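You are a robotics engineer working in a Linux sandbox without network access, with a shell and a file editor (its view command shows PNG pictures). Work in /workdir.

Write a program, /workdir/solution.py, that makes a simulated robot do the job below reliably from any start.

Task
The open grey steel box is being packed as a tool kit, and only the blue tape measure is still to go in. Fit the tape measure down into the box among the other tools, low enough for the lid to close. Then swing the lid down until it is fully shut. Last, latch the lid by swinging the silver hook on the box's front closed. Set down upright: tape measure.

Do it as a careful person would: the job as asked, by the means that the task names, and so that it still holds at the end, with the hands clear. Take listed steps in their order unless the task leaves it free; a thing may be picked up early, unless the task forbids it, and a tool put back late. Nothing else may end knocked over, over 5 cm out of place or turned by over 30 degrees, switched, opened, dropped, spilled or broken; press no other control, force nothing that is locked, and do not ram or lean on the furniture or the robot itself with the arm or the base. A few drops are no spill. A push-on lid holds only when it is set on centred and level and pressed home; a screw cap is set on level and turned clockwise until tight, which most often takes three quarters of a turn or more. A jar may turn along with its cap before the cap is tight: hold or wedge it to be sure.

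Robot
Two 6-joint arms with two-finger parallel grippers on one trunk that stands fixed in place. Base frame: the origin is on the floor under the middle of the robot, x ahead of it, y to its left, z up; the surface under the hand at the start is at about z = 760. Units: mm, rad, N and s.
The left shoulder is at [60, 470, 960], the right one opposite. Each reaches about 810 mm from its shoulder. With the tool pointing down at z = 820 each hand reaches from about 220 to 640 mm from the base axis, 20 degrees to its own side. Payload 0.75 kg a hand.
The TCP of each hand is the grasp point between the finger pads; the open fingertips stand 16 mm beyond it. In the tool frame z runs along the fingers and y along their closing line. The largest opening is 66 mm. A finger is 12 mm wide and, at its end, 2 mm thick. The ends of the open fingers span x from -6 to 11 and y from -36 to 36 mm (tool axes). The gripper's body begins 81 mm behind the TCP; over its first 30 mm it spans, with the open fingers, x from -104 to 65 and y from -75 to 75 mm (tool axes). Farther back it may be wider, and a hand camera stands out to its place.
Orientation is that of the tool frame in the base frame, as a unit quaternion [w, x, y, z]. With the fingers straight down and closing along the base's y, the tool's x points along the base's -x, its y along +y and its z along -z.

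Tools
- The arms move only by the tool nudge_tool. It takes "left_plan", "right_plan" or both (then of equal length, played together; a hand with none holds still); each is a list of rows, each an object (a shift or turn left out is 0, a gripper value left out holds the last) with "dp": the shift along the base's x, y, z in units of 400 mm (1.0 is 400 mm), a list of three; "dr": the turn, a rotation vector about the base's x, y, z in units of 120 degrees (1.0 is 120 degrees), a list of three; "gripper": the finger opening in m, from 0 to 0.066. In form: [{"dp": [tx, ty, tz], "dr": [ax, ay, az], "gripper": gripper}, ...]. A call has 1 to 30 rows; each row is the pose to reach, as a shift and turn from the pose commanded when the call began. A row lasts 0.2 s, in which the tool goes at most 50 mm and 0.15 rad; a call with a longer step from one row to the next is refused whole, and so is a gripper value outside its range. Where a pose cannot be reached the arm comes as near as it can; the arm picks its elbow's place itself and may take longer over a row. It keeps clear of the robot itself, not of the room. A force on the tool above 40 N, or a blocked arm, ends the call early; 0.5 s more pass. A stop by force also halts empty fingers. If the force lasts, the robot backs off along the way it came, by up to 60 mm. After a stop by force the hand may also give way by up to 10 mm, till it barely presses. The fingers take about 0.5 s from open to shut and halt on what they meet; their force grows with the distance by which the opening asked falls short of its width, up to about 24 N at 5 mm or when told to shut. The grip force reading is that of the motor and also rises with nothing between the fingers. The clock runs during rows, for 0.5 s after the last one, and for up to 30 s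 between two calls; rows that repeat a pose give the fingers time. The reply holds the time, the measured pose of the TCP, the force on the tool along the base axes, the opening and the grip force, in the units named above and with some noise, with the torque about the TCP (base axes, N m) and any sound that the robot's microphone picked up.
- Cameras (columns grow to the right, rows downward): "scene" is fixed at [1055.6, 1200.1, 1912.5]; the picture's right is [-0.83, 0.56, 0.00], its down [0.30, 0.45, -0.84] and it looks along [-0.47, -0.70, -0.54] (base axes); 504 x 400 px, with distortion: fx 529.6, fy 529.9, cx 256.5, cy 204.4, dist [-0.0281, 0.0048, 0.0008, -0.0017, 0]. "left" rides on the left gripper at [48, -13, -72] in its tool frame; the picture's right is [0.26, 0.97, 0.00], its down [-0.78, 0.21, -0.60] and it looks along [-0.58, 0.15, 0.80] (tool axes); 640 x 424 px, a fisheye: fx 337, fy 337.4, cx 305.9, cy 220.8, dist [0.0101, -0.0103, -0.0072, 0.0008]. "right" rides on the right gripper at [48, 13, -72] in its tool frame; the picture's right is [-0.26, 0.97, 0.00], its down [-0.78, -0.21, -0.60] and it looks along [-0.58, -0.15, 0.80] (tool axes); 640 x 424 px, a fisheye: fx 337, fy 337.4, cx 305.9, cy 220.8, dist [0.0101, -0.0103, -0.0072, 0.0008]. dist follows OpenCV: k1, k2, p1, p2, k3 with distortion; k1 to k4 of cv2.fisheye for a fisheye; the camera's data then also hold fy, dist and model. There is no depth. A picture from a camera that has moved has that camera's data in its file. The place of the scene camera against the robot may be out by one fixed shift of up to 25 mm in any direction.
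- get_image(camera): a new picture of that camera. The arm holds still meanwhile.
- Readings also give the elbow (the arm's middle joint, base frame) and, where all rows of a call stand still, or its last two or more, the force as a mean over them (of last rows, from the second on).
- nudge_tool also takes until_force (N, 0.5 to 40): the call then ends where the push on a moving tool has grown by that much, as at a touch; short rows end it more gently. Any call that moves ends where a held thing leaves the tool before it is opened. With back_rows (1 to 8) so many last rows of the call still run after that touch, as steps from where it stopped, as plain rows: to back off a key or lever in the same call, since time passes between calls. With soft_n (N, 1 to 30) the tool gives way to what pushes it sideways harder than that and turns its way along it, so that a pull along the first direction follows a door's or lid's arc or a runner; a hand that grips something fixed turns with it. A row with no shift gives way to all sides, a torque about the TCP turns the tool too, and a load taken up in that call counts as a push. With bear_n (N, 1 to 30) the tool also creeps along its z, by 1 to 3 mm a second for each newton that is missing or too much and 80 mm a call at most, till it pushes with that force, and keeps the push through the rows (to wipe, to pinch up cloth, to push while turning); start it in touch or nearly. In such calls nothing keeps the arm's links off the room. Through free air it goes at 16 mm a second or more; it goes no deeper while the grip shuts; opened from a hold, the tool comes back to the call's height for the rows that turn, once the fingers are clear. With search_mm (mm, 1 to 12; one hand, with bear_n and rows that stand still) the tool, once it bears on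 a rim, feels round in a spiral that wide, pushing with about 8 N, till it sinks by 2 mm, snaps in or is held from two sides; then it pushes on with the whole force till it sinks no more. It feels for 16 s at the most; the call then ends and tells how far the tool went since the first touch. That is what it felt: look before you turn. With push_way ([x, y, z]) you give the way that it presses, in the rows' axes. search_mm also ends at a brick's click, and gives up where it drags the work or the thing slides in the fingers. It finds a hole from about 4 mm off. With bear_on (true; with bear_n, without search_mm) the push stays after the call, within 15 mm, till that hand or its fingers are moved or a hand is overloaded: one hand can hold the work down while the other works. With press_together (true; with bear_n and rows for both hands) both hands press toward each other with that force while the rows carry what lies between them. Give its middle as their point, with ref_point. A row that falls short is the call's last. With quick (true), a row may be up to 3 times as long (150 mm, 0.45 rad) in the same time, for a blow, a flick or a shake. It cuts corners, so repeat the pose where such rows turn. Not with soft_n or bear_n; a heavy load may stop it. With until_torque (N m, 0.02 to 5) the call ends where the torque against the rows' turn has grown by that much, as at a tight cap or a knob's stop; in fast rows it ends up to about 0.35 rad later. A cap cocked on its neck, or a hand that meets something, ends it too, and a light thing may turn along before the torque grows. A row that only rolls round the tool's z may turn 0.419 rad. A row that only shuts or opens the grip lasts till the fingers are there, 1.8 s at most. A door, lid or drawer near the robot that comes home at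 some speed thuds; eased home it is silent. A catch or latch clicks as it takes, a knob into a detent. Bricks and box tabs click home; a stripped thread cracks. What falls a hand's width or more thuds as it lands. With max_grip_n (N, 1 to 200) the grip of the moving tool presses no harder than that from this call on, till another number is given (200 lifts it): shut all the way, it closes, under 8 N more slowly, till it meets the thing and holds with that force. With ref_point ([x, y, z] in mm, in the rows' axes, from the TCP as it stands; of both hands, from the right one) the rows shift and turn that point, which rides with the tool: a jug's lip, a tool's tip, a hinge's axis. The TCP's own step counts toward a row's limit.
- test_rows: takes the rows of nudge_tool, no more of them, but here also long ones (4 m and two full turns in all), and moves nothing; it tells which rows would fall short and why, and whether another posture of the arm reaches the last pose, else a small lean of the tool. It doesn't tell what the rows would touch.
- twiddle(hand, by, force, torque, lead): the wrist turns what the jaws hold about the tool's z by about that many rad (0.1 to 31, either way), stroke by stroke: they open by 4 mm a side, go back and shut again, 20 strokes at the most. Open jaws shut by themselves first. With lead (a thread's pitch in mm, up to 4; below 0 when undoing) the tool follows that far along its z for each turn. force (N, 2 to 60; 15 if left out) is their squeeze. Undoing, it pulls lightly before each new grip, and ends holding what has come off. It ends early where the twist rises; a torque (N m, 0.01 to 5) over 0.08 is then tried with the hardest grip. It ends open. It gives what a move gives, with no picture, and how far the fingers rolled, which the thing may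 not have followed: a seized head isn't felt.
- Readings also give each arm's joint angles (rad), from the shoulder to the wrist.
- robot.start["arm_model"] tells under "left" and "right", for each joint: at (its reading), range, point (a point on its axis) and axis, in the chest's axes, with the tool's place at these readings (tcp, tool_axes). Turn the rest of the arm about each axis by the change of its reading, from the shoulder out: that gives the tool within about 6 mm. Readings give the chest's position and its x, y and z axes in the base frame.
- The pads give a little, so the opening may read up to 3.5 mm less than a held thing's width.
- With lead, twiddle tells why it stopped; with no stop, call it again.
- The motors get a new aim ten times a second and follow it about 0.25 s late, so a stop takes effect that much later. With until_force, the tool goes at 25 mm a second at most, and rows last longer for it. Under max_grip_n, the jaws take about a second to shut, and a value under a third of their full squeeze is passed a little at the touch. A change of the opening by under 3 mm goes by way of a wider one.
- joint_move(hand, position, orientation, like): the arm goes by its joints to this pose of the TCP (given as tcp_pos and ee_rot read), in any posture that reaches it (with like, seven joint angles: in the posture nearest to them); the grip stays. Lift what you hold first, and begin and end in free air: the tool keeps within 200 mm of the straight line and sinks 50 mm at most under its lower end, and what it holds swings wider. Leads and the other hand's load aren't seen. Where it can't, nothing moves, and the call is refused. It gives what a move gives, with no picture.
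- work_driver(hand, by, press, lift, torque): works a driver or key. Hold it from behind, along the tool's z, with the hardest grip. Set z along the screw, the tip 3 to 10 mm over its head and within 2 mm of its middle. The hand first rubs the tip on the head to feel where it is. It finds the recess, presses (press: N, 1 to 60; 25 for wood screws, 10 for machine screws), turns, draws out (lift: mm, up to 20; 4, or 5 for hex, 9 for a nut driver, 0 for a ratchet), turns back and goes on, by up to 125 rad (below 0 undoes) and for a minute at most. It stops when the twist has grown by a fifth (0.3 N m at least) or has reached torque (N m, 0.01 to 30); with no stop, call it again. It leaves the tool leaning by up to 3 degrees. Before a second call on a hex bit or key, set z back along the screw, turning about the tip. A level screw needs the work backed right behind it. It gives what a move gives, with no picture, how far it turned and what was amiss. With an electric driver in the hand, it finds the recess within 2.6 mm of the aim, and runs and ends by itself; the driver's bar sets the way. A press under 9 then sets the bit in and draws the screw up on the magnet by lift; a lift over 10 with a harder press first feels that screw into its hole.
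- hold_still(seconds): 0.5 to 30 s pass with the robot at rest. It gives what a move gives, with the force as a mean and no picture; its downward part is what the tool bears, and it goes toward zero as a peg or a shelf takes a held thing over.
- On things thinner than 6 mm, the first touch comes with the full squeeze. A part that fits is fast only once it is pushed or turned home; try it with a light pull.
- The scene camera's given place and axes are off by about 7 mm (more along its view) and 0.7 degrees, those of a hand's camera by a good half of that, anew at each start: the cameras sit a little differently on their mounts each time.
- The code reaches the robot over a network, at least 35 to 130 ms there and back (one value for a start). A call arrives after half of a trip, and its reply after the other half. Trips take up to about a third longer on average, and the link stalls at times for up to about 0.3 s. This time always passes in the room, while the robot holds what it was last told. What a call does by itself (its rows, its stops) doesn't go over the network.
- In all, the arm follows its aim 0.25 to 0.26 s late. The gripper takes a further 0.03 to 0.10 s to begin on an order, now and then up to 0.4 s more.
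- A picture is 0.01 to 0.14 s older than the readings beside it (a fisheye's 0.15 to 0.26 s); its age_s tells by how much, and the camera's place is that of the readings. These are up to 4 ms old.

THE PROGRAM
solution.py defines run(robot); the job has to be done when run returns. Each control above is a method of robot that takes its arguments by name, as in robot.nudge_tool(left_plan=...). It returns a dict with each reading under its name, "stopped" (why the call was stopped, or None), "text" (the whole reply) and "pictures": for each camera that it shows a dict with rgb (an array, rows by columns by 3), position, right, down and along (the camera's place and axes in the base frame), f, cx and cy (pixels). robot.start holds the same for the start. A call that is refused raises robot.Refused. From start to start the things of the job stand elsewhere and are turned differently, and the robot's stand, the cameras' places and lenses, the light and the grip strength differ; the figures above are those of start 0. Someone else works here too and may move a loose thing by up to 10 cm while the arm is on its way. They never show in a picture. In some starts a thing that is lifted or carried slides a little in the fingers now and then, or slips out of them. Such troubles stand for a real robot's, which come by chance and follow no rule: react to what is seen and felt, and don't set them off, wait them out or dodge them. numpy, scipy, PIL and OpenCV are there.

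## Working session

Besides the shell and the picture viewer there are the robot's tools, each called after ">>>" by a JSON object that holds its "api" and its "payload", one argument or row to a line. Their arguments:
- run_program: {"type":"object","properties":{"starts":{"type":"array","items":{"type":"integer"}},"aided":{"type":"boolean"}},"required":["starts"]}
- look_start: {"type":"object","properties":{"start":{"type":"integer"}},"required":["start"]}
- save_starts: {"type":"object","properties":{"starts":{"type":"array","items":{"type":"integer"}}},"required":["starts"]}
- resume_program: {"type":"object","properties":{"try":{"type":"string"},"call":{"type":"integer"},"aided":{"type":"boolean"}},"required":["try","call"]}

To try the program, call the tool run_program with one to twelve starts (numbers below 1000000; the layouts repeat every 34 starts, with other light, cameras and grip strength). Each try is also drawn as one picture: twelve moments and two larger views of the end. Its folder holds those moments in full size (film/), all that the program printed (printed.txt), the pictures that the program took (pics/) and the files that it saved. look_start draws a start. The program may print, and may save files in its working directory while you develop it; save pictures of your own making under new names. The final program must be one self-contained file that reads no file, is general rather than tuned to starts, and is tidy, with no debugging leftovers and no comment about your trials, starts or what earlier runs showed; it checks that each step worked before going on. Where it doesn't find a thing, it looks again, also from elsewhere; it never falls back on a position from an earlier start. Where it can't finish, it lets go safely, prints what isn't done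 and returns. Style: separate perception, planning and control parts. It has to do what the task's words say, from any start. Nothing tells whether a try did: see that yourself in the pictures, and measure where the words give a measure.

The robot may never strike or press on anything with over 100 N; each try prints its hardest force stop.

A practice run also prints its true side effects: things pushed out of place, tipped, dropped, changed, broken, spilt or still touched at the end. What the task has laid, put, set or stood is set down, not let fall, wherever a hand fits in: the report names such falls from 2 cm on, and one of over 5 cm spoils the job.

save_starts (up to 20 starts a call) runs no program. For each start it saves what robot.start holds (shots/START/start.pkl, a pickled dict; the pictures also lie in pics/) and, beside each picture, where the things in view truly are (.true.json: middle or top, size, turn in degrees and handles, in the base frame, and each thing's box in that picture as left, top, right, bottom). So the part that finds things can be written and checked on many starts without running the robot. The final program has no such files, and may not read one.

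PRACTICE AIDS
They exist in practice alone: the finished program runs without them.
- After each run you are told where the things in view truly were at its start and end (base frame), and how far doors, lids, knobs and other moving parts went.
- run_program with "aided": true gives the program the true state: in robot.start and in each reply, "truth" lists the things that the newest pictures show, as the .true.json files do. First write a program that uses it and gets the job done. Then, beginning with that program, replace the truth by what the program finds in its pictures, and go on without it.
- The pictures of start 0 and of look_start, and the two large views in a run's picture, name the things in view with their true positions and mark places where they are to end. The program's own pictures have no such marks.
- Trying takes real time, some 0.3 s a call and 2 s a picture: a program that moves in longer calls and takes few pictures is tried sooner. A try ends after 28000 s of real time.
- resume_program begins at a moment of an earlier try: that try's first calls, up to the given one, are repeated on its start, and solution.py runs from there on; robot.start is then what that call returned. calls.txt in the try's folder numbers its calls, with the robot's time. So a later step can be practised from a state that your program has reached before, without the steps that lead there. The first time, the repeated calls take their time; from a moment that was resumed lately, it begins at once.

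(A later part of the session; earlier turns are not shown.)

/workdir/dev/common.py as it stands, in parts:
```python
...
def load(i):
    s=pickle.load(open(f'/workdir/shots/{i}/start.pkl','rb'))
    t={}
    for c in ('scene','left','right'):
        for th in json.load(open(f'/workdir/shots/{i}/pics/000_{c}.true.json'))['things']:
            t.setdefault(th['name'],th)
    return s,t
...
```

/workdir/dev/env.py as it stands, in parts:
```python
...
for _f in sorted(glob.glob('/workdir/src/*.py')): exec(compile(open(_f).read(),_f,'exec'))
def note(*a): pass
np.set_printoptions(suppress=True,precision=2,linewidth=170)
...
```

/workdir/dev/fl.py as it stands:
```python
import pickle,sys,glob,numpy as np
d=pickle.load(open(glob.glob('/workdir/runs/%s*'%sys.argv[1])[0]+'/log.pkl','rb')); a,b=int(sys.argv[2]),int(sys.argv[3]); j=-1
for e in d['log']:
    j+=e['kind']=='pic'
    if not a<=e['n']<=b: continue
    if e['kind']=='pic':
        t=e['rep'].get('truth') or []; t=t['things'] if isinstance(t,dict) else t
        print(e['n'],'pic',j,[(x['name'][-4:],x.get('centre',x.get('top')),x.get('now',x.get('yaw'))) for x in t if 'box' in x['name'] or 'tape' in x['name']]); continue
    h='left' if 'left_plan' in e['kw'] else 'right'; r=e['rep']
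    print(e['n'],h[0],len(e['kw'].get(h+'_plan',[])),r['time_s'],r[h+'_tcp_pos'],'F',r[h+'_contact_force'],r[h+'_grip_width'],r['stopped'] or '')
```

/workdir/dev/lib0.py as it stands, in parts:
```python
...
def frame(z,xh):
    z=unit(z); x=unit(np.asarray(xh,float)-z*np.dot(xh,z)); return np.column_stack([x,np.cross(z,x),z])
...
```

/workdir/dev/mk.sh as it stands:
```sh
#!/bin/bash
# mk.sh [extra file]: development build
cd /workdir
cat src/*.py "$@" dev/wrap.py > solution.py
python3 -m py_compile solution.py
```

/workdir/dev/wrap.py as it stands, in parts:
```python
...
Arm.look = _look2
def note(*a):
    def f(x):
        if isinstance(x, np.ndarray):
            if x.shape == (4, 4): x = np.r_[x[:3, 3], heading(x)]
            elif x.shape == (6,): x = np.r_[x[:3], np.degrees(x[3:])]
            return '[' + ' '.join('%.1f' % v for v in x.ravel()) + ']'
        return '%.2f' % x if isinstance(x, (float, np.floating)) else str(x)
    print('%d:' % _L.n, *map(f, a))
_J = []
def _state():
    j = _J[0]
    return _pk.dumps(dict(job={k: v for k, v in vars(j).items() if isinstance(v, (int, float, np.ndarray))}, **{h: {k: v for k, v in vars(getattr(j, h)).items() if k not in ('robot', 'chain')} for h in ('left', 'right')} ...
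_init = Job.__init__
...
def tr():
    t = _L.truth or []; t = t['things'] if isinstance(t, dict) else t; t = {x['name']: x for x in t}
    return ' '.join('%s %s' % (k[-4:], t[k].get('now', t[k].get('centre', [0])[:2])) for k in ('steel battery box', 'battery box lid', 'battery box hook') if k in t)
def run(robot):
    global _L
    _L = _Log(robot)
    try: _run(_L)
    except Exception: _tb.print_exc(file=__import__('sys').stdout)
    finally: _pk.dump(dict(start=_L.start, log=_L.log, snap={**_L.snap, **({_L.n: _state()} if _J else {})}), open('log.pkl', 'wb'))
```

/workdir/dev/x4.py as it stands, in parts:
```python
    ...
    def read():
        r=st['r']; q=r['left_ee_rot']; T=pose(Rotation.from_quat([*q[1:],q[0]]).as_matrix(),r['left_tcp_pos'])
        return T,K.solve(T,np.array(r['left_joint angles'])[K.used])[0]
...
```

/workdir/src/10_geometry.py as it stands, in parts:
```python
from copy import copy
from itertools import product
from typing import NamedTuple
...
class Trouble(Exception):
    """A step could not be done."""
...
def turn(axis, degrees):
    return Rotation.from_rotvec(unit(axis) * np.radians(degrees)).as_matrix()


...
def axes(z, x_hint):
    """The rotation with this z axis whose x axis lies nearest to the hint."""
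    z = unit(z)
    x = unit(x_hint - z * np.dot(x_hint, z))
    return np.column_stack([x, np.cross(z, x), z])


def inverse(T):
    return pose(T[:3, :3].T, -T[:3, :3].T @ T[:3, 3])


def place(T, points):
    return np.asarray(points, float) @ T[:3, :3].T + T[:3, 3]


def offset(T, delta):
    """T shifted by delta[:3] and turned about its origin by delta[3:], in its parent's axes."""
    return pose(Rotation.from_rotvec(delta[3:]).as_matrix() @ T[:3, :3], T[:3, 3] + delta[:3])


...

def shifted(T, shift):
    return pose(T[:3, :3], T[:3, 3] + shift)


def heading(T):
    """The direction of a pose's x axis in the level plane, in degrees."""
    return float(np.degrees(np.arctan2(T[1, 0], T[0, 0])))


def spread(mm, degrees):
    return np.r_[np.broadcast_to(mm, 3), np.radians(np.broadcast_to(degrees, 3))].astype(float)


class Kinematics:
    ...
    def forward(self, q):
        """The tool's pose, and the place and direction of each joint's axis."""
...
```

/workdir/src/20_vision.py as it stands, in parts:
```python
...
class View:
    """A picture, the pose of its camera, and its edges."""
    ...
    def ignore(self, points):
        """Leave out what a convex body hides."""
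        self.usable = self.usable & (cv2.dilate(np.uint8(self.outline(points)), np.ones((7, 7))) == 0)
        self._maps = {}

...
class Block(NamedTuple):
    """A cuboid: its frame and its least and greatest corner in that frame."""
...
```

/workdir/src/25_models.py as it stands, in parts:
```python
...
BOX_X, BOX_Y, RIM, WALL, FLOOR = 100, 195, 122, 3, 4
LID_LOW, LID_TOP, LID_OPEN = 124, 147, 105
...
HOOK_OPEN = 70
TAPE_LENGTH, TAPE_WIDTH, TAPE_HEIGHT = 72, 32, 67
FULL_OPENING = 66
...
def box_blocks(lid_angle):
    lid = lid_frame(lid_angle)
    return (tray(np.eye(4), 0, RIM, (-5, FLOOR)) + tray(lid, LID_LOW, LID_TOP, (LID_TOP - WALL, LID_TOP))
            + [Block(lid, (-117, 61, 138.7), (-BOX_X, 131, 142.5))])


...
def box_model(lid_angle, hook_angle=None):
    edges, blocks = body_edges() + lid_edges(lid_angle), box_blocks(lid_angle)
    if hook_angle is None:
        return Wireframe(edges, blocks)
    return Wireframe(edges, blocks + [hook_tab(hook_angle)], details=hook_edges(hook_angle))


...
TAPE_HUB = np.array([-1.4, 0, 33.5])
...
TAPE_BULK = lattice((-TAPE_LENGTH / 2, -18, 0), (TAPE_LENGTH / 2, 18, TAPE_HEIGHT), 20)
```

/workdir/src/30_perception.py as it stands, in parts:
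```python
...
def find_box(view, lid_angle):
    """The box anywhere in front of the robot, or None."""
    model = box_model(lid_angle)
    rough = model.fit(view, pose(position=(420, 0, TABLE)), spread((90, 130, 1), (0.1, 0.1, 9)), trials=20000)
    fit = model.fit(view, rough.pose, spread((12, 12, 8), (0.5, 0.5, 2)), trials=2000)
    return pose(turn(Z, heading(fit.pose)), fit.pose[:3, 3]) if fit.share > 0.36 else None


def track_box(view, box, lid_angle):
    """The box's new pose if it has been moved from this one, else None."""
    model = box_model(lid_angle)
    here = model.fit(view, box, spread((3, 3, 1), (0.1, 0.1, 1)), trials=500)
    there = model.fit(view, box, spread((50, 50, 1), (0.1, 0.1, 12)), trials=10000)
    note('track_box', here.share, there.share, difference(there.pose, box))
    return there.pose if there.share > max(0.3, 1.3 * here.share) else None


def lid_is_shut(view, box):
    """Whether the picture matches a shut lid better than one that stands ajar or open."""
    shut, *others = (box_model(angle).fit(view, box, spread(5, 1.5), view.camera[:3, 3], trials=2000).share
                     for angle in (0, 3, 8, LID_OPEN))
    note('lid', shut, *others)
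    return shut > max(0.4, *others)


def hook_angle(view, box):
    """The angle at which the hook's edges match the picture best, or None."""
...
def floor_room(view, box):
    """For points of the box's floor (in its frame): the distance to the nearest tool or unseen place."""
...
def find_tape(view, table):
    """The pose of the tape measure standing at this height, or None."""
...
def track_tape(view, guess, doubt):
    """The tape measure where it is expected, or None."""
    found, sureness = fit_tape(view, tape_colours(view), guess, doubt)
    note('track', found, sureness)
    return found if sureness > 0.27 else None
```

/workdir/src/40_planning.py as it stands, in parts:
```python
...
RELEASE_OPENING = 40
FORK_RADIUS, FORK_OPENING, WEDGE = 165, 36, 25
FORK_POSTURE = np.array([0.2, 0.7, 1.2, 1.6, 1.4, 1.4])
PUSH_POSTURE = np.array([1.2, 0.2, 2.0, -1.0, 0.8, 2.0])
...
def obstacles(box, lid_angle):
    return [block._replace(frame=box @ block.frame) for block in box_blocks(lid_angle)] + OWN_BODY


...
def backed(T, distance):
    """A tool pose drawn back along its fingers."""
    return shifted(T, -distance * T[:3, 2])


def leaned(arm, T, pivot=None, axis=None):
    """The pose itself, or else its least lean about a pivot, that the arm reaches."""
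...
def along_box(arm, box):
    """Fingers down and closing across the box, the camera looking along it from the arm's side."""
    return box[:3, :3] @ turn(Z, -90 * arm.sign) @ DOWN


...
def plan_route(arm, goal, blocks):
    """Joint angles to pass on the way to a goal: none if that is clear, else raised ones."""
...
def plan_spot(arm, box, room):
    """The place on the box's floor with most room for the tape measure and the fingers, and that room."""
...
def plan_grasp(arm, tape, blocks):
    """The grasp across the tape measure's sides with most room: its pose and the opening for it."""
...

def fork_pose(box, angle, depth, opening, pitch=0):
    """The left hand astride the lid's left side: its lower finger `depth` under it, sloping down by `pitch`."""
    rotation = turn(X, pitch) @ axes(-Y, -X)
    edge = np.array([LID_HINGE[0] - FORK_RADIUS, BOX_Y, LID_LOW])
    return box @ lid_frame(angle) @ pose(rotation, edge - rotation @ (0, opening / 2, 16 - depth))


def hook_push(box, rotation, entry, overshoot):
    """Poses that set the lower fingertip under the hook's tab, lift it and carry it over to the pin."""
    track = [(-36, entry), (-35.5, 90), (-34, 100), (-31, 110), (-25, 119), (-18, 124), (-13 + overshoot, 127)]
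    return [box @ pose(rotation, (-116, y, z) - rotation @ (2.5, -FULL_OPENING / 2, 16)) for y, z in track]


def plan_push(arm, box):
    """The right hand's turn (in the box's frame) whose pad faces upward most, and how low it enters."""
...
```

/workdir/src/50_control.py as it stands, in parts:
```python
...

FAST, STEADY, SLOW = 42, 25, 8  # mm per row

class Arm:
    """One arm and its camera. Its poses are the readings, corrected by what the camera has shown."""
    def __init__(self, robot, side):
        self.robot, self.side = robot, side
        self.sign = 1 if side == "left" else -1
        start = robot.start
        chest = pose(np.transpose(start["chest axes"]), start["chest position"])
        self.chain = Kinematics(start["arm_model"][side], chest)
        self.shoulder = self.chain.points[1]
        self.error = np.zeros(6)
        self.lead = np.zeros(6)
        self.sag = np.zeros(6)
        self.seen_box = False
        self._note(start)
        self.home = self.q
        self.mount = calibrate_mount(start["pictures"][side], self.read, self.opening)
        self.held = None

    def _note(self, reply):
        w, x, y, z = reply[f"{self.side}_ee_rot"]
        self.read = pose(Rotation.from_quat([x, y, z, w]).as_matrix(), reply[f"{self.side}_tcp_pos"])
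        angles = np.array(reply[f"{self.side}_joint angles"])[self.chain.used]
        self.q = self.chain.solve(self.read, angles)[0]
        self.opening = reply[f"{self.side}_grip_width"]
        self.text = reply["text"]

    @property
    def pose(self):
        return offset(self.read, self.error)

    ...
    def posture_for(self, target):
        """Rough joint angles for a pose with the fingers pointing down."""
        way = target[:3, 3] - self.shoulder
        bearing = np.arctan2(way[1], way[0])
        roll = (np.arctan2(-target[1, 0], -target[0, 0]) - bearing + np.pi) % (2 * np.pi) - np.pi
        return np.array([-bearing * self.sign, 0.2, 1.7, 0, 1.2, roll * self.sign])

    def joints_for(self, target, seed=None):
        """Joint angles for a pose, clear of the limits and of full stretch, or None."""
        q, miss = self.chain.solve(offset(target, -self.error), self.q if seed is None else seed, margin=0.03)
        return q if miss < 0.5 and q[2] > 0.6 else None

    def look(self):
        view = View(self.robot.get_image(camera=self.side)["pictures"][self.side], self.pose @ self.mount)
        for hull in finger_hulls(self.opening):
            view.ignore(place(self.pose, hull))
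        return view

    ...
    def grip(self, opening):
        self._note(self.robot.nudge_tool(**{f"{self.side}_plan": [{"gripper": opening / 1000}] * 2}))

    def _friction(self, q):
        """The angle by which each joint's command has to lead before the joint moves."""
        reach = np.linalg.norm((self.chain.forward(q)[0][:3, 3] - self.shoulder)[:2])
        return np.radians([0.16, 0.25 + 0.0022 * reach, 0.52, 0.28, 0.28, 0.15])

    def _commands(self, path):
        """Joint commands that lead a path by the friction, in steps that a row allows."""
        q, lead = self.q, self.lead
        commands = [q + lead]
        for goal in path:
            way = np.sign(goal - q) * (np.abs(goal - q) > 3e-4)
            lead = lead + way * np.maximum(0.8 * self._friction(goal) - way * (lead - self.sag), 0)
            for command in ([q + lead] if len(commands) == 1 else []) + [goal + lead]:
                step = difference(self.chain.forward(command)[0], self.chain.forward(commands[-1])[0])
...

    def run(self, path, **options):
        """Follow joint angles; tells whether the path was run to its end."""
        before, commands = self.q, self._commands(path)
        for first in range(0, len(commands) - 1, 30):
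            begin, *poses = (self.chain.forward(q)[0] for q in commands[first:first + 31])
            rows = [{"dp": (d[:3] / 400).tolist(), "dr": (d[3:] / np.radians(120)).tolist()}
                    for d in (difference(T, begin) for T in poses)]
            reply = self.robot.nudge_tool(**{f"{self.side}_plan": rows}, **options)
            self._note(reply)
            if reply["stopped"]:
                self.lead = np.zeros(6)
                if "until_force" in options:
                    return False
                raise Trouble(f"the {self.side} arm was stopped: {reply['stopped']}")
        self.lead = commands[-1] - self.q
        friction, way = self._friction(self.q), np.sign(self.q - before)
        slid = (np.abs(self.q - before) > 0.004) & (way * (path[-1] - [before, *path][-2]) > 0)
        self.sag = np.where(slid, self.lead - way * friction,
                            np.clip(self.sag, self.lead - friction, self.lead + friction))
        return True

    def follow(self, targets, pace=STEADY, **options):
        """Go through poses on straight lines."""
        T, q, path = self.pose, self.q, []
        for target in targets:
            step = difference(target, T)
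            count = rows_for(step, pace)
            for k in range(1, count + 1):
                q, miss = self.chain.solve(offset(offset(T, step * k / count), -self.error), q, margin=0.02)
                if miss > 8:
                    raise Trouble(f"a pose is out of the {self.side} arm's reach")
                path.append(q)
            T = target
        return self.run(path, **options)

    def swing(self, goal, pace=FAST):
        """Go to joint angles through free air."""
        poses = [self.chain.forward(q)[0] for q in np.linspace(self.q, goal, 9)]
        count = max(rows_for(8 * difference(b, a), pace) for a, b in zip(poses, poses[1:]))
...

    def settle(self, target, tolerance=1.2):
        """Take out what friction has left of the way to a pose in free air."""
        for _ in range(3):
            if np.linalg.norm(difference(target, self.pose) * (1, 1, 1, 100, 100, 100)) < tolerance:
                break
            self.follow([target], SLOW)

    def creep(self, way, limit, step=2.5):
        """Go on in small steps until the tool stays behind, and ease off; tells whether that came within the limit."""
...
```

```bash
cd /workdir; python3 - <<'E'
p='src/10_geometry.py'; s=open(p).read()
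s=s.replace("from itertools import product","from itertools import groupby, product")
s=s.replace('''def shifted(T''','''def apart(A, B, lever=80):
    """How far two poses lie apart, with turns counted at this distance."""
    return float(np.linalg.norm(difference(A, B) * (1, 1, 1, lever, lever, lever)))


def shifted(T''')
s=s.replace('''def spread(''','''def levelled(T):
    return pose(turn(Z, heading(T)), T[:3, 3])


def spread(''')
open(p,'w').write(s)
p='src/30_perception.py'; s=open(p).read()
s=s.replace("return pose(turn(Z, heading(fit.pose)), fit.pose[:3, 3]) if","return levelled(fit.pose) if").replace("return there.pose if","return levelled(there.pose) if")
open(p,'w').write(s)
p='src/50_control.py'; s=open(p).read()
s=s.replace('''        self.held = None

''','''        self.held = None
        self.asked = FULL_OPENING
        self.trail = []

''',1)
s=s.replace('''        self.text = reply["text"]
''','')
s=s.replace('''[{"gripper": opening / 1000}] * 2}))
''','''[{"gripper": opening / 1000}] * 2}))
        self.asked = opening
        self.trail.append((self.q, opening))

    def mark(self):
        """Note this as the safe place to go back to."""
        self.trail = [(self.q, self.asked)]

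    def retrace(self):
        """Undo the moves and grips made since the mark, the last one first."""
        for opening, steps in groupby(self.trail[::-1], key=lambda step: step[1]):
            self.grip(opening)
            self.run([q for q, _ in steps])
        self.mark()
''')
a=s.index('    def run(self, path'); b=s.index('        self.lead = commands[-1] - self.q')
s=s[:a]+'''    def run(self, path):
        """Follow joint angles."""
        before, commands = self.q, self._commands(path)
        for first in range(0, len(commands) - 1, 30):
            begin, *poses = (self.chain.forward(q)[0] for q in commands[first:first + 31])
            rows = [{"dp": (d[:3] / 400).tolist(), "dr": (d[3:] / np.radians(120)).tolist()}
                    for d in (difference(T, begin) for T in poses)]
            reply = self.robot.nudge_tool(**{f"{self.side}_plan": rows})
            self._note(reply)
            if reply["stopped"]:
                self.lead = np.zeros(6)
                self.trail += [(q, self.asked) for q in path[:np.linalg.norm(path - self.q, axis=1).argmin()]]
                raise Trouble(f"the {self.side} arm was stopped: {reply['stopped']}")
        self.trail += [(q, self.asked) for q in path]
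'''+s[b:]
s=s.replace('''self.lead + friction))
        return True
''','''self.lead + friction))
''')
s=s.replace("def follow(self, targets, pace=STEADY, **options):","def follow(self, targets, pace=STEADY):").replace("return self.run(path, **options)","self.run(path)")
s=s.replace("if np.linalg.norm(difference(target, self.pose) * (1, 1, 1, 100, 100, 100)) < tolerance:","if apart(target, self.pose) < tolerance:")
s=s.replace("FAST, STEADY, SLOW = 42, 25, 8  # mm per row","FAST, STEADY, GENTLE, SLOW = 42, 25, 12, 8  # mm per row")
open(p,'w').write(s)
E
cat > src/60_task.py <<'E'


# ----------------------------------------------------------------------------
# The job
# ----------------------------------------------------------------------------

class Job:
    def __init__(self, robot):
        self.robot = robot
        self.left, self.right = Arm(robot, "left"), Arm(robot, "right")
        self.box = None
        self.box_in_scene = None
        self.lid = LID_OPEN

    # Looking and moving

    def scene(self):
        return View(self.robot.get_image(camera="scene")["pictures"]["scene"])

    def locate_box(self):
        for _ in range(3):
            self.box = self.box_in_scene = find_box(self.scene(), self.lid)
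            if self.box is not None:
                note('box', self.box)
                return
        raise Trouble("the box was not found")

    def watch_box(self):
        """Follow the box if the scene camera shows that it has been moved."""
        moved = track_box(self.scene(), self.box_in_scene, self.lid)
        if moved is not None:
            self.box = offset(self.box, difference(moved, self.box_in_scene))
            self.box_in_scene = moved
            self.left.seen_box = self.right.seen_box = False

    def align(self, arm, view, doubt, hook=None):
        """Correct the box's place and the hand's turn by a hand's picture; tells whether it shows the box."""
        around = copy(view)
        if arm.held is not None:
            around.ignore(place(arm.pose @ arm.held, TAPE_BULK[::3]))
        doubt, trials = (doubt, 5000) if arm.seen_box else (spread(15, 3.5), 20000)
        fit = box_model(self.lid, hook).fit(around, self.box, doubt, arm.pose[:3, 3], trials)
        shown = fit.share > 0.42 and fit.matched > 35
        if shown:
            hand = inverse(fit.pose) @ arm.pose
            rotation, position = self.box[:3, :3], arm.read[:3, 3]
            arm.error = difference(pose(rotation @ hand[:3, :3], position), arm.read)
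            self.box = pose(rotation, position - rotation @ hand[:3, 3])
            arm.seen_box = True
            view.camera = arm.pose @ arm.mount
        note('sight', fit.share, int(fit.matched), self.box, np.degrees(arm.error[3:]), log=dict(camera=view.camera, box=self.box, lid=self.lid, tool=arm.pose))
        return shown

    def sight(self, arm, doubt=spread(4, 1.2), hook=None):
        view = arm.look()
        self.align(arm, view, doubt, hook)
        return view

    def travel(self, arm, target, seed=None, pace=FAST):
        goal = arm.joints_for(target, arm.posture_for(target) if seed is None else seed)
        if goal is None:
            raise Trouble(f"a pose is out of the {arm.side} arm's reach")
        self.travel_to(arm, goal, pace)

    def travel_to(self, arm, goal, pace=FAST):
        things = Block(self.box, (-500, -900, -50), (500, 900, TAPE_HEIGHT))
        for stop in plan_route(arm, goal, obstacles(self.box, self.lid) + [things]):
            arm.swing(stop, pace)

    def approach(self, arm, target, seed=None, pace=FAST, hook=None):
        """Go to a pose that depends on the box, until the hand's picture shows that it is there."""
        for lift in (0, 0, 15, 30, 0):
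            self.travel(arm, shifted(target(), lift * Z), seed, pace)
            self.watch_box()
            view = arm.look()
            if not self.align(arm, view, spread(7, 2.5), hook):
                arm.seen_box = False
            elif apart(arm.pose, target()) < 35 + lift:
                return view
        raise Trouble(f"the {arm.side} hand's camera does not show the box where it is expected")

    def vantage(self, arm, point, distance):
        return vantage(arm, place(self.box, point), along_box(arm, self.box), distance)

    def view_of(self, arm, point, distance):
        """Look along the box at a point given in its frame."""
        self.travel(arm, self.vantage(arm, point, distance))
        return self.sight(arm, spread(6, 2))

    # The tape measure

    def choose_spot(self, arm):
        for x, y, distance in ((-45, 110, 330), (-30, 80, 290), (0, 20, 360), (30, 110, 330)):
            view = self.approach(arm, lambda: self.vantage(arm, (x, y, FLOOR), distance))
            spot, margin = plan_spot(arm, self.box, floor_room(view, self.box))
            note('spot', spot, margin)
            if margin > 4:
                return spot
        raise Trouble("no free place was found in the box")

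    def tape_on_table(self, view):
        outside = copy(view)
        for block in box_blocks(self.lid):
            outside.ignore(place(self.box @ block.frame, list(product(*zip(block.low, block.high)))))
        found = find_tape(outside, self.box[2, 3])
        return None if found is None else levelled(found)

    def search_tape(self, arm):
        for x, y, distance in ((-20, 330, 400), (-20, 470, 400), (-110, 260, 330), (80, 260, 330), (0, 600, 400)):
            tape = self.tape_on_table(self.view_of(arm, (x, y, TAPE_HUB[2]), distance))
            if tape is not None:
                return tape
        raise Trouble("the tape measure was not found")

    def follow_tape(self, arm, tape):
        view = self.sight(arm)
        found = track_tape(view, tape, spread((6, 6, 2), (1, 1, 5)))
        return self.tape_on_table(view) if found is None else levelled(found)

    def reach_tape(self, arm, tape):
        """Bring the open fingers around the tape measure, looking again on the way; returns its pose."""
        for _ in range(5):
            grasp, opening = plan_grasp(arm, tape, obstacles(self.box, self.lid))
            grip = inverse(tape) @ grasp
            self.travel(arm, leaned(arm, backed(grasp, 100), grasp[:3, 3]))
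            arm.grip(opening)
            arm.mark()
            for standoff in (42, 0):
                seen = self.follow_tape(arm, tape)
                if seen is None or apart(seen, tape) > 14:
                    break
                tape = seen
                arm.settle(backed(tape @ grip, 42))
                if standoff == 0:
                    arm.follow([tape @ grip], SLOW)
                    note('at grasp', difference(arm.pose, tape @ grip))
                    return tape
            arm.retrace()
            tape = self.search_tape(arm) if seen is None else seen
        raise Trouble("the tape measure kept moving")

    def check_hold(self, arm, view):
        """Update how the tape measure sits in the fingers."""
        if not arm.holds():
            raise Trouble("the tape measure is not in the fingers")
        in_hand = copy(view)
        in_hand.camera = arm.mount
        found = track_tape(in_hand, arm.held, spread((4, 1, 4), (1, 7, 1)))
        if found is not None:
            arm.held = found
        note('held', place(arm.held, TAPE_HUB), np.degrees(np.arctan2(arm.held[0, 2], -arm.held[2, 2])), arm.opening)

    def pick_tape(self, arm):
        tape = self.reach_tape(arm, self.search_tape(arm))
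        arm.grip(0)
        hub = place(inverse(arm.pose) @ tape, TAPE_HUB) * (1, 0, 1)
        upright = axes(-Z, np.sign(arm.pose[:3, 0] @ tape[:3, 0]) * X)
        arm.held = pose(upright, hub - upright @ TAPE_HUB)
        arm.follow([backed(arm.pose, 15)], SLOW)
        self.check_hold(arm, arm.look())
        arm.follow([backed(arm.pose, 50), leaned(arm, shifted(backed(arm.pose, 50), 85 * Z))])

    def place_tape(self, arm, spot):
        def above(height):
            return hold_over(arm, self.box, spot + height * Z)

        self.check_hold(arm, self.approach(arm, lambda: above(RIM + 22), pace=STEADY))
        for height in (RIM + 12, RIM - 20, 55, 10):
            arm.follow([above(height)], GENTLE)
            arm.settle(above(height), 2.5)
            note('above', height, difference(arm.pose, above(height)))
            if 10 < height < RIM:
                self.check_hold(arm, self.sight(arm))
        if not arm.creep(-Z, 20):
            raise Trouble("the tape measure did not meet the box's floor")
        tape = arm.pose @ arm.held
        note('down', inverse(self.box) @ tape)
        arm.grip(RELEASE_OPENING)
        arm.held = None
        arm.mark()
        start = arm.pose
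        arm.follow([backed(start, 35), leaned(arm, shifted(start, 130 * Z), axis=self.box[:3, 0])], GENTLE)
        arm.grip(FULL_OPENING)
        arm.mark()
        view = self.view_of(arm, spot + TAPE_HUB[2] * Z, 260)
        found = track_tape(view, pose(turn(Z, heading(tape)), place(self.box, spot)), spread((5, 5, 3), (2, 2, 5)))
        if found is None:
            raise Trouble("the tape measure is not standing in the box")
        note('stands', inverse(self.box) @ found, tr())

    def pack_tape(self):
        self.locate_box()
        spot = self.choose_spot(self.left)
        self.pick_tape(self.left)
        self.place_tape(self.left, spot)

    # The lid

    def swing_lid(self, arm):
        """Take the lid between the fingers at its side and lower it until it is just ajar."""
        astride = LID_OPEN - 7.5
        self.approach(arm, lambda: fork_pose(self.box, astride, -70, FULL_OPENING), FORK_POSTURE)
        arm.mark()
        arm.settle(fork_pose(self.box, astride, -25, FULL_OPENING), 3)
        self.sight(arm)
        arm.follow([fork_pose(self.box, astride, 30, FULL_OPENING)], GENTLE)
        arm.grip(FORK_OPENING)
        arm.follow([fork_pose(self.box, angle, 30, FORK_OPENING) for angle in range(100, 50, -4)], GENTLE)
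        arm.grip(FULL_OPENING)
        arm.follow([fork_pose(self.box, angle, 32, FULL_OPENING, min(WEDGE, 46 - angle))
                    for angle in range(46, 13, -4)], GENTLE)
        self.lid = 12
        self.sight(arm, spread(7, 2.5))
        note(tr())

    def ease_lid_home(self, arm):
        """Rest the lower finger on the rim and draw it out, so that the lid slides down its slope."""
        arm.follow([fork_pose(self.box, 8, 24, FULL_OPENING, WEDGE)], SLOW)
        if not arm.creep(-Z, 30):
            raise Trouble("the finger did not meet the box's rim")
        note('rest', place(inverse(self.box) @ arm.pose, (2, 36, 16)), arm.opening)
        outward = self.box[:3, 1]
        arm.follow([shifted(arm.pose, 33 * outward)], 1.5)
        self.lid = 0
        arm.mark()
        arm.follow([shifted(arm.pose, 50 * outward + 30 * Z)], GENTLE)
        arm.mark()

    def shut_lid(self):
        arm = self.left
        self.swing_lid(arm)
        self.ease_lid_home(arm)
        if not lid_is_shut(self.sight(arm), self.box):
            raise Trouble("the lid does not show as shut")
        note(tr())
        self.travel_to(arm, arm.home)

    # The hook

    def latch(self):
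        arm, angle = self.right, HOOK_OPEN
        rotation, entry = plan_push(arm, self.box)

        def ready(distance):
            return backed(hook_push(self.box, rotation, entry, 0)[0], distance)

        self.approach(arm, lambda: ready(130), PUSH_POSTURE, hook=angle)
        arm.mark()
        for overshoot in (4, 7, 10):
            arm.settle(ready(50), 3)
            self.sight(arm, hook=angle)
            arm.settle(ready(35), 2)
            poses = hook_push(self.box, rotation, entry, overshoot)
            arm.follow(poses[:1], SLOW)
            note('entry', difference(arm.pose, poses[0]), rotation[:, 1], entry)
            arm.follow(poses[1:], 4)
            note('pushed', difference(arm.pose, poses[-1]))
            clear = hook_push(self.box, rotation, entry, -8)[-1]
            arm.follow([clear, backed(clear, 50)], SLOW)
            arm.mark()
            angle = hook_angle(self.sight(arm, hook=0), self.box)
            note(tr())
            if angle is not None and angle <= 2:
                arm.follow([backed(clear, 110)])
                self.travel_to(arm, arm.home)
                return
        raise Trouble("the hook does not show as closed")

    # Giving up

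    def let_go(self):
        """Go back the way that led into the work, which also puts a held tape measure back."""
        for arm in (self.left, self.right):
            try:
                arm.retrace()
            except (Trouble, self.robot.Refused) as trouble:
                print(f"The {arm.side} hand could not go back: {trouble}.")


def run(robot):
    job = Job(robot)
    steps = [(job.pack_tape, "standing the tape measure in the box"), (job.shut_lid, "shutting the lid"),
             (job.latch, "latching the hook")]
    for done, (step, _) in enumerate(steps):
        try:
            step()
        except (Trouble, robot.Refused) as trouble:
            print(f"Stopped: {trouble}. Not done: {', '.join(name for _, name in steps[done:])}.")
            job.let_go()
            return
    print("The tape measure stands in the box, the lid is shut and the hook is closed.")
E
python3 - <<'E'
p='/workdir/src/40_planning.py'; s=open(p).read()
s=s.replace('''def fork_pose(''','''def hold_over(arm, box, foot):
    """The hand's pose that holds the tape measure along the box, its foot at a point of the box's frame."""
    tape = box @ pose(turn(Z, 90), foot)
    if tape[:3, 0] @ along_box(arm, box) @ arm.held[:3, 0] < 0:
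        tape = tape @ pose(turn(Z, 180))
    return leaned(arm, tape @ inverse(arm.held), axis=box[:3, 0])


def fork_pose(''')
open(p,'w').write(s)
p='/workdir/src/50_control.py'; s=open(p).read()
s=s.replace('''    def mark(self):''','''    def holds(self):
        return self.held is not None and self.opening > TAPE_WIDTH - 8

    def mark(self):''')
open(p,'w').write(s)
p='/workdir/dev/wrap.py'; s=open(p).read()
s=s.replace("def note(*a):\n","def note(*a, log=None):\n    if log: _L.log[-1].update(log)\n")
s=s.replace("    print('%d:' % _L.n, *map(f, a))","    _N.append(' '.join(['%d:' % _L.n, *map(f, a)]))")
s=s.replace("_J = []","_J = []; _N = []; _pr = print\ndef print(*a, **k): _N.append(' '.join(map(str, a))); _pr(*a, **k)")
s=s.replace("    finally: _pk","    finally: open('notes.txt', 'w').write('\\n'.join(_N) + '\\n'); _pk")
s=s.replace("if k not in ('robot', 'chain')}","if k not in ('robot', 'chain', 'trail')}")
open(p,'w').write(s)
p='/workdir/dev/env.py'; s=open(p).read()
s=s.replace("def note(*a): pass","def note(*a,**k): pass")
open(p,'w').write(s)
E
dev/mk.sh
```

```text
(no output)
```

>>> {"api": "run_program", "payload": {
  "starts": [0,25,28,5],
  "aided": true
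}}

```text
start 0: the program ran to its end; ended at 42 s after 23 calls; force stops 1, the hardest at 40 N; side effects: tape measure is still touched; picture: runs/016_start0/film.png
truly, at the start (base frame, mm): tape measure middle [352.0, 261.0, 793.0], turned 120.0 degrees; safe box top [420.0, 0.0, 764.0], turned -90.0 degrees; battery box lid middle [568.0, 1.0, 980.0], turned to 105.0 degrees (shut 0.0, open 105.0); battery box hook middle [311.0, -26.0, 857.0], turned to 70.0 degrees (shut 0.0, open 70.0); sanding block middle [400.0, 410.0, 775.0], turned -90.0 degrees
truly, at the end (base frame, mm): tape measure middle [356.0, 267.0, 793.0], turned 117.0 degrees; safe box top [420.0, 0.0, 764.0], turned -90.0 degrees; battery box lid middle [568.0, 1.0, 980.0], turned to 105.0 degrees (shut 0.0, open 105.0); battery box hook middle [311.0, -26.0, 857.0], turned to 70.0 degrees (shut 0.0, open 70.0); sanding block middle [400.0, 410.0, 775.0], turned -90.0 degrees; torch middle [420.0, 90.0, 786.0], turned -90.0 degrees; stubby screwdriver middle [463.0, 55.0, 780.0], turned -90.0 degrees; steel battery box middle [420.0, 0.0, 821.0], turned -90.0 degrees; plug adapter middle [631.0, 147.0, 764.0], turned -75.0 degrees; solder reel middle [605.0, 435.0, 779.0], turned -90.0 degrees; pliers middle [635.0, 17.0, 768.0], turned -8.0 degrees; spring clamp middle [442.0, -106.0, 776.0], turned -90.0 degrees; cross screwdriver middle [770.0, 213.0, 775.0], turned 3.0 degrees; iron's cord middle [758.0, 353.0, 772.0]; heat-proof soldering slab top [750.0, 438.0, 766.0], turned -90.0 degrees; soldering iron middle [818.0, 280.0, 803.0], turned 0.0 degrees
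truly, parts that move: battery box lid turns from 0 (shut) to 105 (open) degrees: 105 at the start, 105 to 105 on the way, 105 at the end; battery box hook turns from 0 (shut) to 70 (open) degrees: 70 at the start, 70 to 70 on the way, 70 at the end
  [21] time_s: 38.9 stopped in row 7 (left hand): the held thing left the tool; the commanded pose is now the measured one
Stopped: the left arm was stopped: stopped in row 7 (left hand): the held thing left the tool; the commanded pose is now the measured one. Not done: standing the tape measure in the box, shutting the lid, latching the hook.
  [23] time_s: 41.8 stops so far: 1, the hardest at 40 N stopped in row 8 (left hand): the force on the tool passed its limit at 40 N (the readings are from after the stop); the commanded pose is now the measured one
The left hand could not go back: the left arm was stopped: stopped in row 8 (left hand): the force on the tool passed its limit at 40 N (the readings are from after the stop); the commanded pose is now the measured one.

start 25: the program ran to its end; ended at 139 s after 68 calls; force stops 0; side effects: none; picture: runs/016_start25/film.png
truly, at the start (base frame, mm): tape measure middle [410.0, 176.0, 793.0], turned 148.0 degrees; safe box top [308.0, -130.0, 764.0], turned -90.0 degrees; battery box lid middle [456.0, -129.0, 980.0], turned to 105.0 degrees (shut 0.0, open 105.0); battery box hook middle [199.0, -156.0, 857.0], turned to 70.0 degrees (shut 0.0, open 70.0); sanding block middle [350.0, 310.0, 775.0], turned -90.0 degrees; black propeller middle [611.0, -397.0, 874.0], turned -134.0 degrees; motor bell middle [627.0, -413.0, 874.0], turned to 0.0 degrees (shut 0.0, open 360.0); spring clamp middle [330.0, -236.0, 776.0], turned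 -90.0 degrees
truly, at the end (base frame, mm): battery box lid middle [306.0, -129.0, 904.0], turned to -0.0 degrees (shut 0.0, open 105.0); battery box hook middle [199.0, -156.0, 857.0], turned to 70.0 degrees (shut 0.0, open 70.0); sanding block middle [350.0, 310.0, 775.0], turned -90.0 degrees; steel battery box middle [308.0, -130.0, 821.0], turned -90.0 degrees; plug adapter middle [581.0, 47.0, 764.0], turned -75.0 degrees; solder reel middle [555.0, 335.0, 779.0], turned -90.0 degrees; black propeller middle [611.0, -397.0, 874.0], turned -134.0 degrees; pliers middle [585.0, -83.0, 768.0], turned -8.0 degrees; motor bell middle [627.0, -413.0, 874.0], turned to 0.0 degrees (shut 0.0, open 360.0)
truly, parts that move: battery box lid turns from 0 (shut) to 105 (open) degrees: 105 at the start, -0 to 105 on the way, -0 at the end; battery box hook turns from 0 (shut) to 70 (open) degrees: 70 at the start, 70 to 70 on the way, 70 at the end; motor bell turns from 0 (shut) to 360 (open) degrees: 0 at the start, 0 to 0 on the way, 0 at the end
  [63] time_s: 121.6 heard: thud
Stopped: there is no room for the hand at the hook. Not done: latching the hook.

start 28: the program ran to its end; ended at 154 s after 80 calls; force stops 0; side effects: none; picture: runs/016_start28/film.png
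truly, at the start (base frame, mm): tape measure middle [284.0, 396.0, 793.0], turned 101.0 degrees; safe box top [320.0, 68.0, 764.0], turned -95.0 degrees; battery box lid middle [467.0, 57.0, 980.0], turned to 105.0 degrees (shut 0.0, open 105.0); battery box hook middle [210.0, 52.0, 857.0], turned to 70.0 degrees (shut 0.0, open 70.0); sanding block middle [350.0, 460.0, 775.0], turned -90.0 degrees
truly, at the end (base frame, mm): battery box lid middle [318.0, 70.0, 904.0], turned to -0.0 degrees (shut 0.0, open 105.0); battery box hook middle [210.0, 52.0, 857.0], turned to 70.0 degrees (shut 0.0, open 70.0); sanding block middle [350.0, 460.0, 775.0], turned -90.0 degrees; steel battery box middle [320.0, 68.0, 821.0], turned -95.0 degrees; solder reel middle [555.0, 485.0, 779.0], turned -90.0 degrees; plug adapter middle [581.0, 197.0, 764.0], turned -75.0 degrees; pliers middle [585.0, 67.0, 768.0], turned -8.0 degrees
truly, parts that move: battery box lid turns from 0 (shut) to 105 (open) degrees: 105 at the start, -0 to 105 on the way, -0 at the end; battery box hook turns from 0 (shut) to 70 (open) degrees: 70 at the start, 70 to 70 on the way, 70 at the end
  [66] time_s: 120.0 heard: thud
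Stopped: a pose is out of the right arm's reach. Not done: latching the hook.

start 5: the program ran to its end; ended at 160 s after 76 calls; force stops 0; side effects: none; picture: runs/016_start5/film.png
truly, at the start (base frame, mm): tape measure middle [269.0, 131.0, 793.0], turned -172.0 degrees; safe box top [370.0, -100.0, 764.0], turned -90.0 degrees; battery box lid middle [518.0, -99.0, 980.0], turned to 105.0 degrees (shut 0.0, open 105.0); battery box hook middle [261.0, -126.0, 857.0], turned to 70.0 degrees (shut 0.0, open 70.0); sanding block middle [350.0, 310.0, 775.0], turned -90.0 degrees; black propeller middle [611.0, -397.0, 874.0], turned -134.0 degrees; motor bell middle [627.0, -413.0, 874.0], turned to 0.0 degrees (shut 0.0, open 360.0)
truly, at the end (base frame, mm): battery box lid middle [368.0, -99.0, 904.0], turned to -0.0 degrees (shut 0.0, open 105.0); battery box hook middle [261.0, -126.0, 857.0], turned to 70.0 degrees (shut 0.0, open 70.0); sanding block middle [350.0, 310.0, 775.0], turned -90.0 degrees; steel battery box middle [370.0, -100.0, 821.0], turned -90.0 degrees; plug adapter middle [581.0, 47.0, 764.0], turned -75.0 degrees; solder reel middle [555.0, 335.0, 779.0], turned -90.0 degrees; pliers middle [585.0, -83.0, 768.0], turned -8.0 degrees; cross screwdriver middle [720.0, 113.0, 775.0], turned 3.0 degrees; iron's cord middle [708.0, 253.0, 772.0]
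truly, parts that move: battery box lid turns from 0 (shut) to 105 (open) degrees: 105 at the start, -0 to 105 on the way, -0 at the end; battery box hook turns from 0 (shut) to 70 (open) degrees: 70 at the start, 70 to 70 on the way, 70 at the end; motor bell turns from 0 (shut) to 360 (open) degrees: 0 at the start, 0 to 0 on the way, 0 at the end
  [61] time_s: 119.5 heard: thud
Stopped: a pose is out of the right arm's reach. Not done: latching the hook.
```

```bash
cd /workdir; cat runs/016_start0/notes.txt | cut -c1-150; python3 dev/fl.py 016_start0 17 23; for s in 25 28 5; do echo == $s; tail -14 runs/016_start$s/notes.txt | cut -c1-150; done
```

```text
1: box [388.8 8.7 758.4 -0.1]
3: track_box 0.59 0.59 [0.9 -0.7 -0.0 0.0 0.0 -0.1]
4: sight 0.71 328 [414.7 2.7 755.5 -0.1] [3.2 -2.2 -0.3]
4: spot [-42.3 114.2 4.0] 7.19
6: sight 0.68 295 [420.4 2.3 760.7 -0.1] [3.8 -1.4 1.0]
6: find_tape [352.6 264.9 760.9 119.5] 0.51
6: grasp merit 11.78 66 [0.0 0.0 52.0 -0.0]
9: sight 0.80 136 [419.6 -0.1 762.5 -0.1] [3.2 -2.1 -0.5]
9: track [351.5 260.0 761.8 120.7] 0.48
13: sight 0.81 56 [420.0 0.2 762.4 -0.1] [2.9 -2.1 -1.1]
13: track [351.6 259.8 762.7 119.6] 0.54
17: at grasp [-2.4 1.3 -0.9 0.0 0.2 0.3]
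20: track [-0.7 -0.3 50.9 -0.3] 0.51
20: held [-2.4 -0.4 17.5] -0.50 32.00
  [21] time_s: 38.9 stopped in row 7 (left hand): the held thing left the tool; the commanded pose is now the measured one
Stopped: the left arm was stopped: stopped in row 7 (left hand): the held thing left the tool; the commanded pose is now the measured one. Not done: s
  [23] time_s: 41.8 stops so far: 1, the hardest at 40 N stopped in row 8 (left hand): the force on the tool passed its limit at 40 N (the readings ar
The left hand could not go back: the left arm was stopped: stopped in row 8 (left hand): the force on the tool passed its limit at 40 N (the readings 
17 l 7 33.1 [349.2, 261.1, 813.8] F [0.0, -1.2, 5.6] 66.1 
18 l 2 34.8 [349.6, 261.5, 813.0] F [-1.4, 0.3, 6.2] 32.0 
19 l 3 35.9 [349.5, 263.3, 825.8] F [0.2, 0.5, -13.9] 32.0 
20 pic 6 [('sure', [351.0, 263.0, 806.0], 120.0), (' box', [420.0, 0.0, 764.0], -90.0), (' lid', [568.0, 1.0, 980.0], 105.0), ('hook', [311.0, -26.0, 857.0], 70.0), (' box', [420.0, 0.0, 821.0], -90.0)]
21 l 7 38.9 [351.3, 259.5, 945.8] F [0.9, -1.6, 6.6] 0.0 stopped in row 7 (left hand): the held thing left the tool; the commanded pose is now the measured one
22 l 2 39.8 [351.4, 259.5, 944.7] F [0.9, -1.7, 6.4] 0.0 
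23 l 8 41.8 [353.2, 259.7, 844.6] F [0.3, -0.8, 0.6] 0.0 stopped in row 8 (left hand): the force on the tool passed its limit at 40 N (the readings are from after the stop); the commanded pose is now the measured one
== 25
48: track_box 0.64 0.64 [0.8 -0.7 -0.0 0.0 0.0 0.1]
49: sight 0.77 263 [298.0 -134.9 756.5 -0.4] [-1.8 0.9 2.1]
51: sight 0.73 169 [297.4 -136.5 753.8 -0.4] [-1.6 0.9 2.1]
57: sight 0.65 70 [297.1 -132.0 756.8 -0.4] [-0.4 1.7 3.1]
57:  box [308.0, -130.0]  lid 11.0 hook 70.0
59: creep [-0.6 0.6 -2.8 -0.2 -0.3 -0.2]
60: creep [-0.3 0.4 -2.9 -0.0 0.0 -0.2]
61: creep [0.1 0.4 -2.9 -0.2 0.2 0.1]
62: rest [-67.4 174.1 124.1] 66.30
  [63] time_s: 121.6 heard: thud
65: sight 0.70 145 [297.1 -132.4 757.7 -0.4] [-0.5 0.8 3.2]
65: lid 0.71 0.52 0.48 0.23
65:  box [308.0, -130.0]  lid -0.0 hook 70.0
Stopped: there is no room for the hand at the hook. Not done: latching the hook.
== 28
60: creep [0.9 0.0 -14.3 -0.1 0.3 -0.0]
61: creep [1.1 0.2 -16.7 0.1 -0.1 -0.1]
62: creep [0.8 0.4 -18.3 0.1 -0.4 0.4]
63: creep [0.7 0.2 -18.3 -0.1 -0.3 -0.1]
64: creep [1.3 0.7 -18.7 -0.6 -0.0 0.6]
65: rest [-65.1 173.3 118.0] 66.00
  [66] time_s: 120.0 heard: thud
68: sight 0.70 254 [333.5 72.0 769.3 -4.5] [2.1 -0.8 -2.9]
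68: lid 0.74 0.52 0.49 0.30
68:  box [320.0, 68.0]  lid -0.0 hook 70.0
71: track_box 0.70 0.71 [-0.2 -1.1 0.0 0.0 -0.0 -0.2]
72: sight 0.60 226 [326.0 69.2 762.8 -4.5] [1.0 2.5 -0.5]
75: sight 0.50 191 [325.6 69.9 762.5 -4.5] [0.8 2.7 -0.7]
Stopped: a pose is out of the right arm's reach. Not done: latching the hook.
== 5
55: creep [-0.3 0.0 -6.1 0.2 0.1 -0.1]
56: creep [0.0 0.2 -9.1 0.2 0.2 0.3]
57: creep [-0.2 0.0 -12.7 0.0 0.2 0.1]
58: creep [0.1 0.2 -12.6 -0.4 0.4 0.0]
59: creep [0.4 0.2 -12.8 -0.4 0.3 0.0]
60: rest [-62.6 172.2 122.7] 66.30
  [61] time_s: 119.5 heard: thud
63: sight 0.64 134 [377.3 -97.9 767.7 -0.2] [2.0 0.4 -0.7]
63: lid 0.64 0.46 0.43 0.26
63:  box [370.0, -100.0]  lid -0.0 hook 70.0
66: track_box 0.73 0.73 [-0.5 -0.1 0.1 -0.0 -0.0 -0.0]
67: sight 0.62 232 [367.7 -105.5 755.5 -0.2] [-0.4 -2.7 1.4]
70: sight 0.53 208 [366.8 -107.7 756.2 -0.2] [-0.4 -2.6 1.4]
Stopped: a pose is out of the right arm's reach. Not done: latching the hook.
```

```bash
cd /workdir; for s in 25 28 5; do echo == $s; grep -E "sight|box \[" runs/016_start$s/notes.txt | head -8 | cut -c1-150; done; python3 - <<'E'
import pickle,numpy as np
for s in (28,5):
    d=pickle.load(open(f'/workdir/runs/016_start{s}/log.pkl','rb'))
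    for e in d['log'][-12:]:
        if e['kind']=='move': print(s,e['n'],list(e['kw'])[0],len(list(e['kw'].values())[0]),e['rep']['right_tcp_pos'],np.round(e['rep']['right_joint angles'],2),e['rep']['right_contact_force'])
E
ls runs/016_start0/film | head -20
```

```text
== 25
1: box [308.6 -140.0 755.8 -0.4]
4: sight 0.75 257 [316.3 -127.1 761.9 -0.4] [-2.1 0.4 0.6]
6: sight 0.68 320 [312.5 -126.7 761.8 -0.4] [-3.1 -0.0 0.3]
9: sight 0.73 8 [312.5 -126.7 761.8 -0.4] [-3.1 -0.0 0.3]
13: sight 0 0 [312.5 -126.7 761.8 -0.4] [-3.1 -0.0 0.3]
24: sight 0.81 147 [311.3 -128.1 761.2 -0.4] [-2.3 1.2 0.7]
28: sight 0.82 102 [311.1 -128.4 761.0 -0.4] [-2.2 1.3 1.1]
31: sight 0.84 71 [310.0 -129.0 760.9 -0.4] [-2.1 1.3 1.4]
== 28
1: box [320.3 75.7 761.1 -4.5]
4: sight 0.72 283 [321.0 70.0 763.0 -4.5] [1.5 -2.2 -1.8]
6: sight 0.69 287 [322.9 68.3 762.6 -4.5] [3.0 -0.5 -0.7]
9: sight 0.81 167 [322.2 66.5 760.8 -4.5] [2.4 -0.9 -2.2]
12: sight 0.91 33 [322.2 66.5 760.8 -4.5] [2.4 -0.9 -2.2]
22: sight 0.85 124 [319.0 71.7 759.4 -4.5] [1.1 -1.9 -1.8]
26: sight 0.82 95 [319.1 70.6 759.6 -4.5] [1.1 -1.9 -2.1]
29: sight 0.83 68 [320.1 71.1 760.3 -4.5] [1.1 -1.6 -2.5]
== 5
1: box [383.9 -124.3 770.8 -0.2]
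4: sight 0.62 213 [375.9 -99.1 762.8 -0.2] [-0.8 -3.4 0.6]
6: sight 0.68 293 [372.2 -97.7 761.5 -0.2] [0.8 -3.0 1.0]
9: sight 0.80 146 [371.4 -99.4 760.3 -0.2] [0.4 -1.4 -0.3]
12: sight 0.68 84 [372.2 -98.9 760.3 -0.2] [0.0 -1.3 -0.6]
20: sight 0.74 92 [370.1 -96.7 759.8 -0.2] [-0.2 -2.1 0.3]
24: sight 0.66 70 [368.8 -96.3 759.8 -0.2] [-0.3 -2.1 0.3]
27: sight 0.74 51 [369.5 -95.3 759.3 -0.2] [-0.1 -2.0 0.3]
28 69 left_plan 13 [300.2, -469.7, 1158.1] [ 0.   -0.34  0.    1.59  0.    1.9  -0.  ] [0.7, 0.0, -0.6]
28 70 right_plan 23 [156.5, -27.2, 955.8] [ 1.55  0.05  0.    2.13 -1.16  0.49  2.73] [-0.2, 3.1, 6.7]
28 73 right_plan 11 [180.4, 20.5, 900.2] [ 1.48  0.3   0.    2.   -1.46  0.4   2.98] [-2.6, -13.7, 4.0]
28 74 right_plan 2 [184.1, 23.4, 901.8] [ 1.48  0.3   0.    2.   -1.51  0.42  3.02] [-1.2, -15.0, 3.2]
28 76 right_plan 3 [188.5, 33.6, 895.2] [ 1.47  0.34  0.    1.96 -1.54  0.39  3.04] [-3.2, -13.3, 4.1]
28 77 left_plan 2 [188.6, 34.1, 895.4] [ 1.47  0.34  0.    1.96 -1.54  0.39  3.04] [-2.8, -12.1, 4.0]
28 78 left_plan 14 [188.5, 34.8, 895.5] [ 1.47  0.34  0.    1.96 -1.54  0.39  3.04] [-2.3, -9.2, 4.2]
28 79 right_plan 2 [188.6, 34.2, 894.7] [ 1.47  0.34  0.    1.96 -1.52  0.39  3.02] [-1.5, -14.8, 2.8]
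28 80 right_plan 15 [157.1, -27.4, 961.2] [ 1.55  0.04  0.    2.12 -1.16  0.5   2.73] [1.0, 15.9, -3.8]
5 65 right_plan 17 [167.5, -164.0, 952.5] [ 1.69 -0.2   0.    2.44 -1.13  0.9   2.65] [-1.1, 2.5, 7.8]
5 68 right_plan 11 [206.2, -138.6, 889.0] [ 1.5   0.04  0.    2.43 -1.4   0.66  2.91] [-2.9, -10.4, 3.4]
5 69 right_plan 2 [210.5, -138.7, 892.9] [ 1.48  0.03  0.    2.43 -1.41  0.66  2.91] [-0.4, -0.8, -9.9]
5 71 right_plan 3 [218.0, -136.4, 877.6] [ 1.45  0.08  0.    2.42 -1.49  0.64  2.98] [-3.8, -11.8, 3.8]
5 72 right_plan 2 [218.6, -135.3, 883.0] [ 1.46  0.07  0.    2.42 -1.47  0.65  2.96] [1.1, -1.3, -8.6]
5 73 left_plan 2 [218.6, -135.0, 883.4] [ 1.46  0.07  0.    2.42 -1.47  0.65  2.96] [2.6, -1.4, -9.7]
5 74 left_plan 19 [218.8, -133.8, 885.0] [ 1.46  0.07  0.    2.41 -1.47  0.65  2.96] [1.5, 0.7, -8.0]
5 75 right_plan 2 [218.8, -133.5, 885.3] [ 1.46  0.07  0.    2.41 -1.47  0.65  2.96] [1.7, 1.5, -9.2]
5 76 right_plan 16 [168.8, -163.7, 951.8] [ 1.69 -0.2   0.    2.44 -1.15  0.9   2.67] [1.8, -0.7, -8.8]
00_0s.png
01_2s.png
02_8s.png
03_8s.png
04_8s.png
05_15s.png
06_20s.png
07_26s.png
08_31s.png
09_31s.png
10_39s.png
11_42s.png
```

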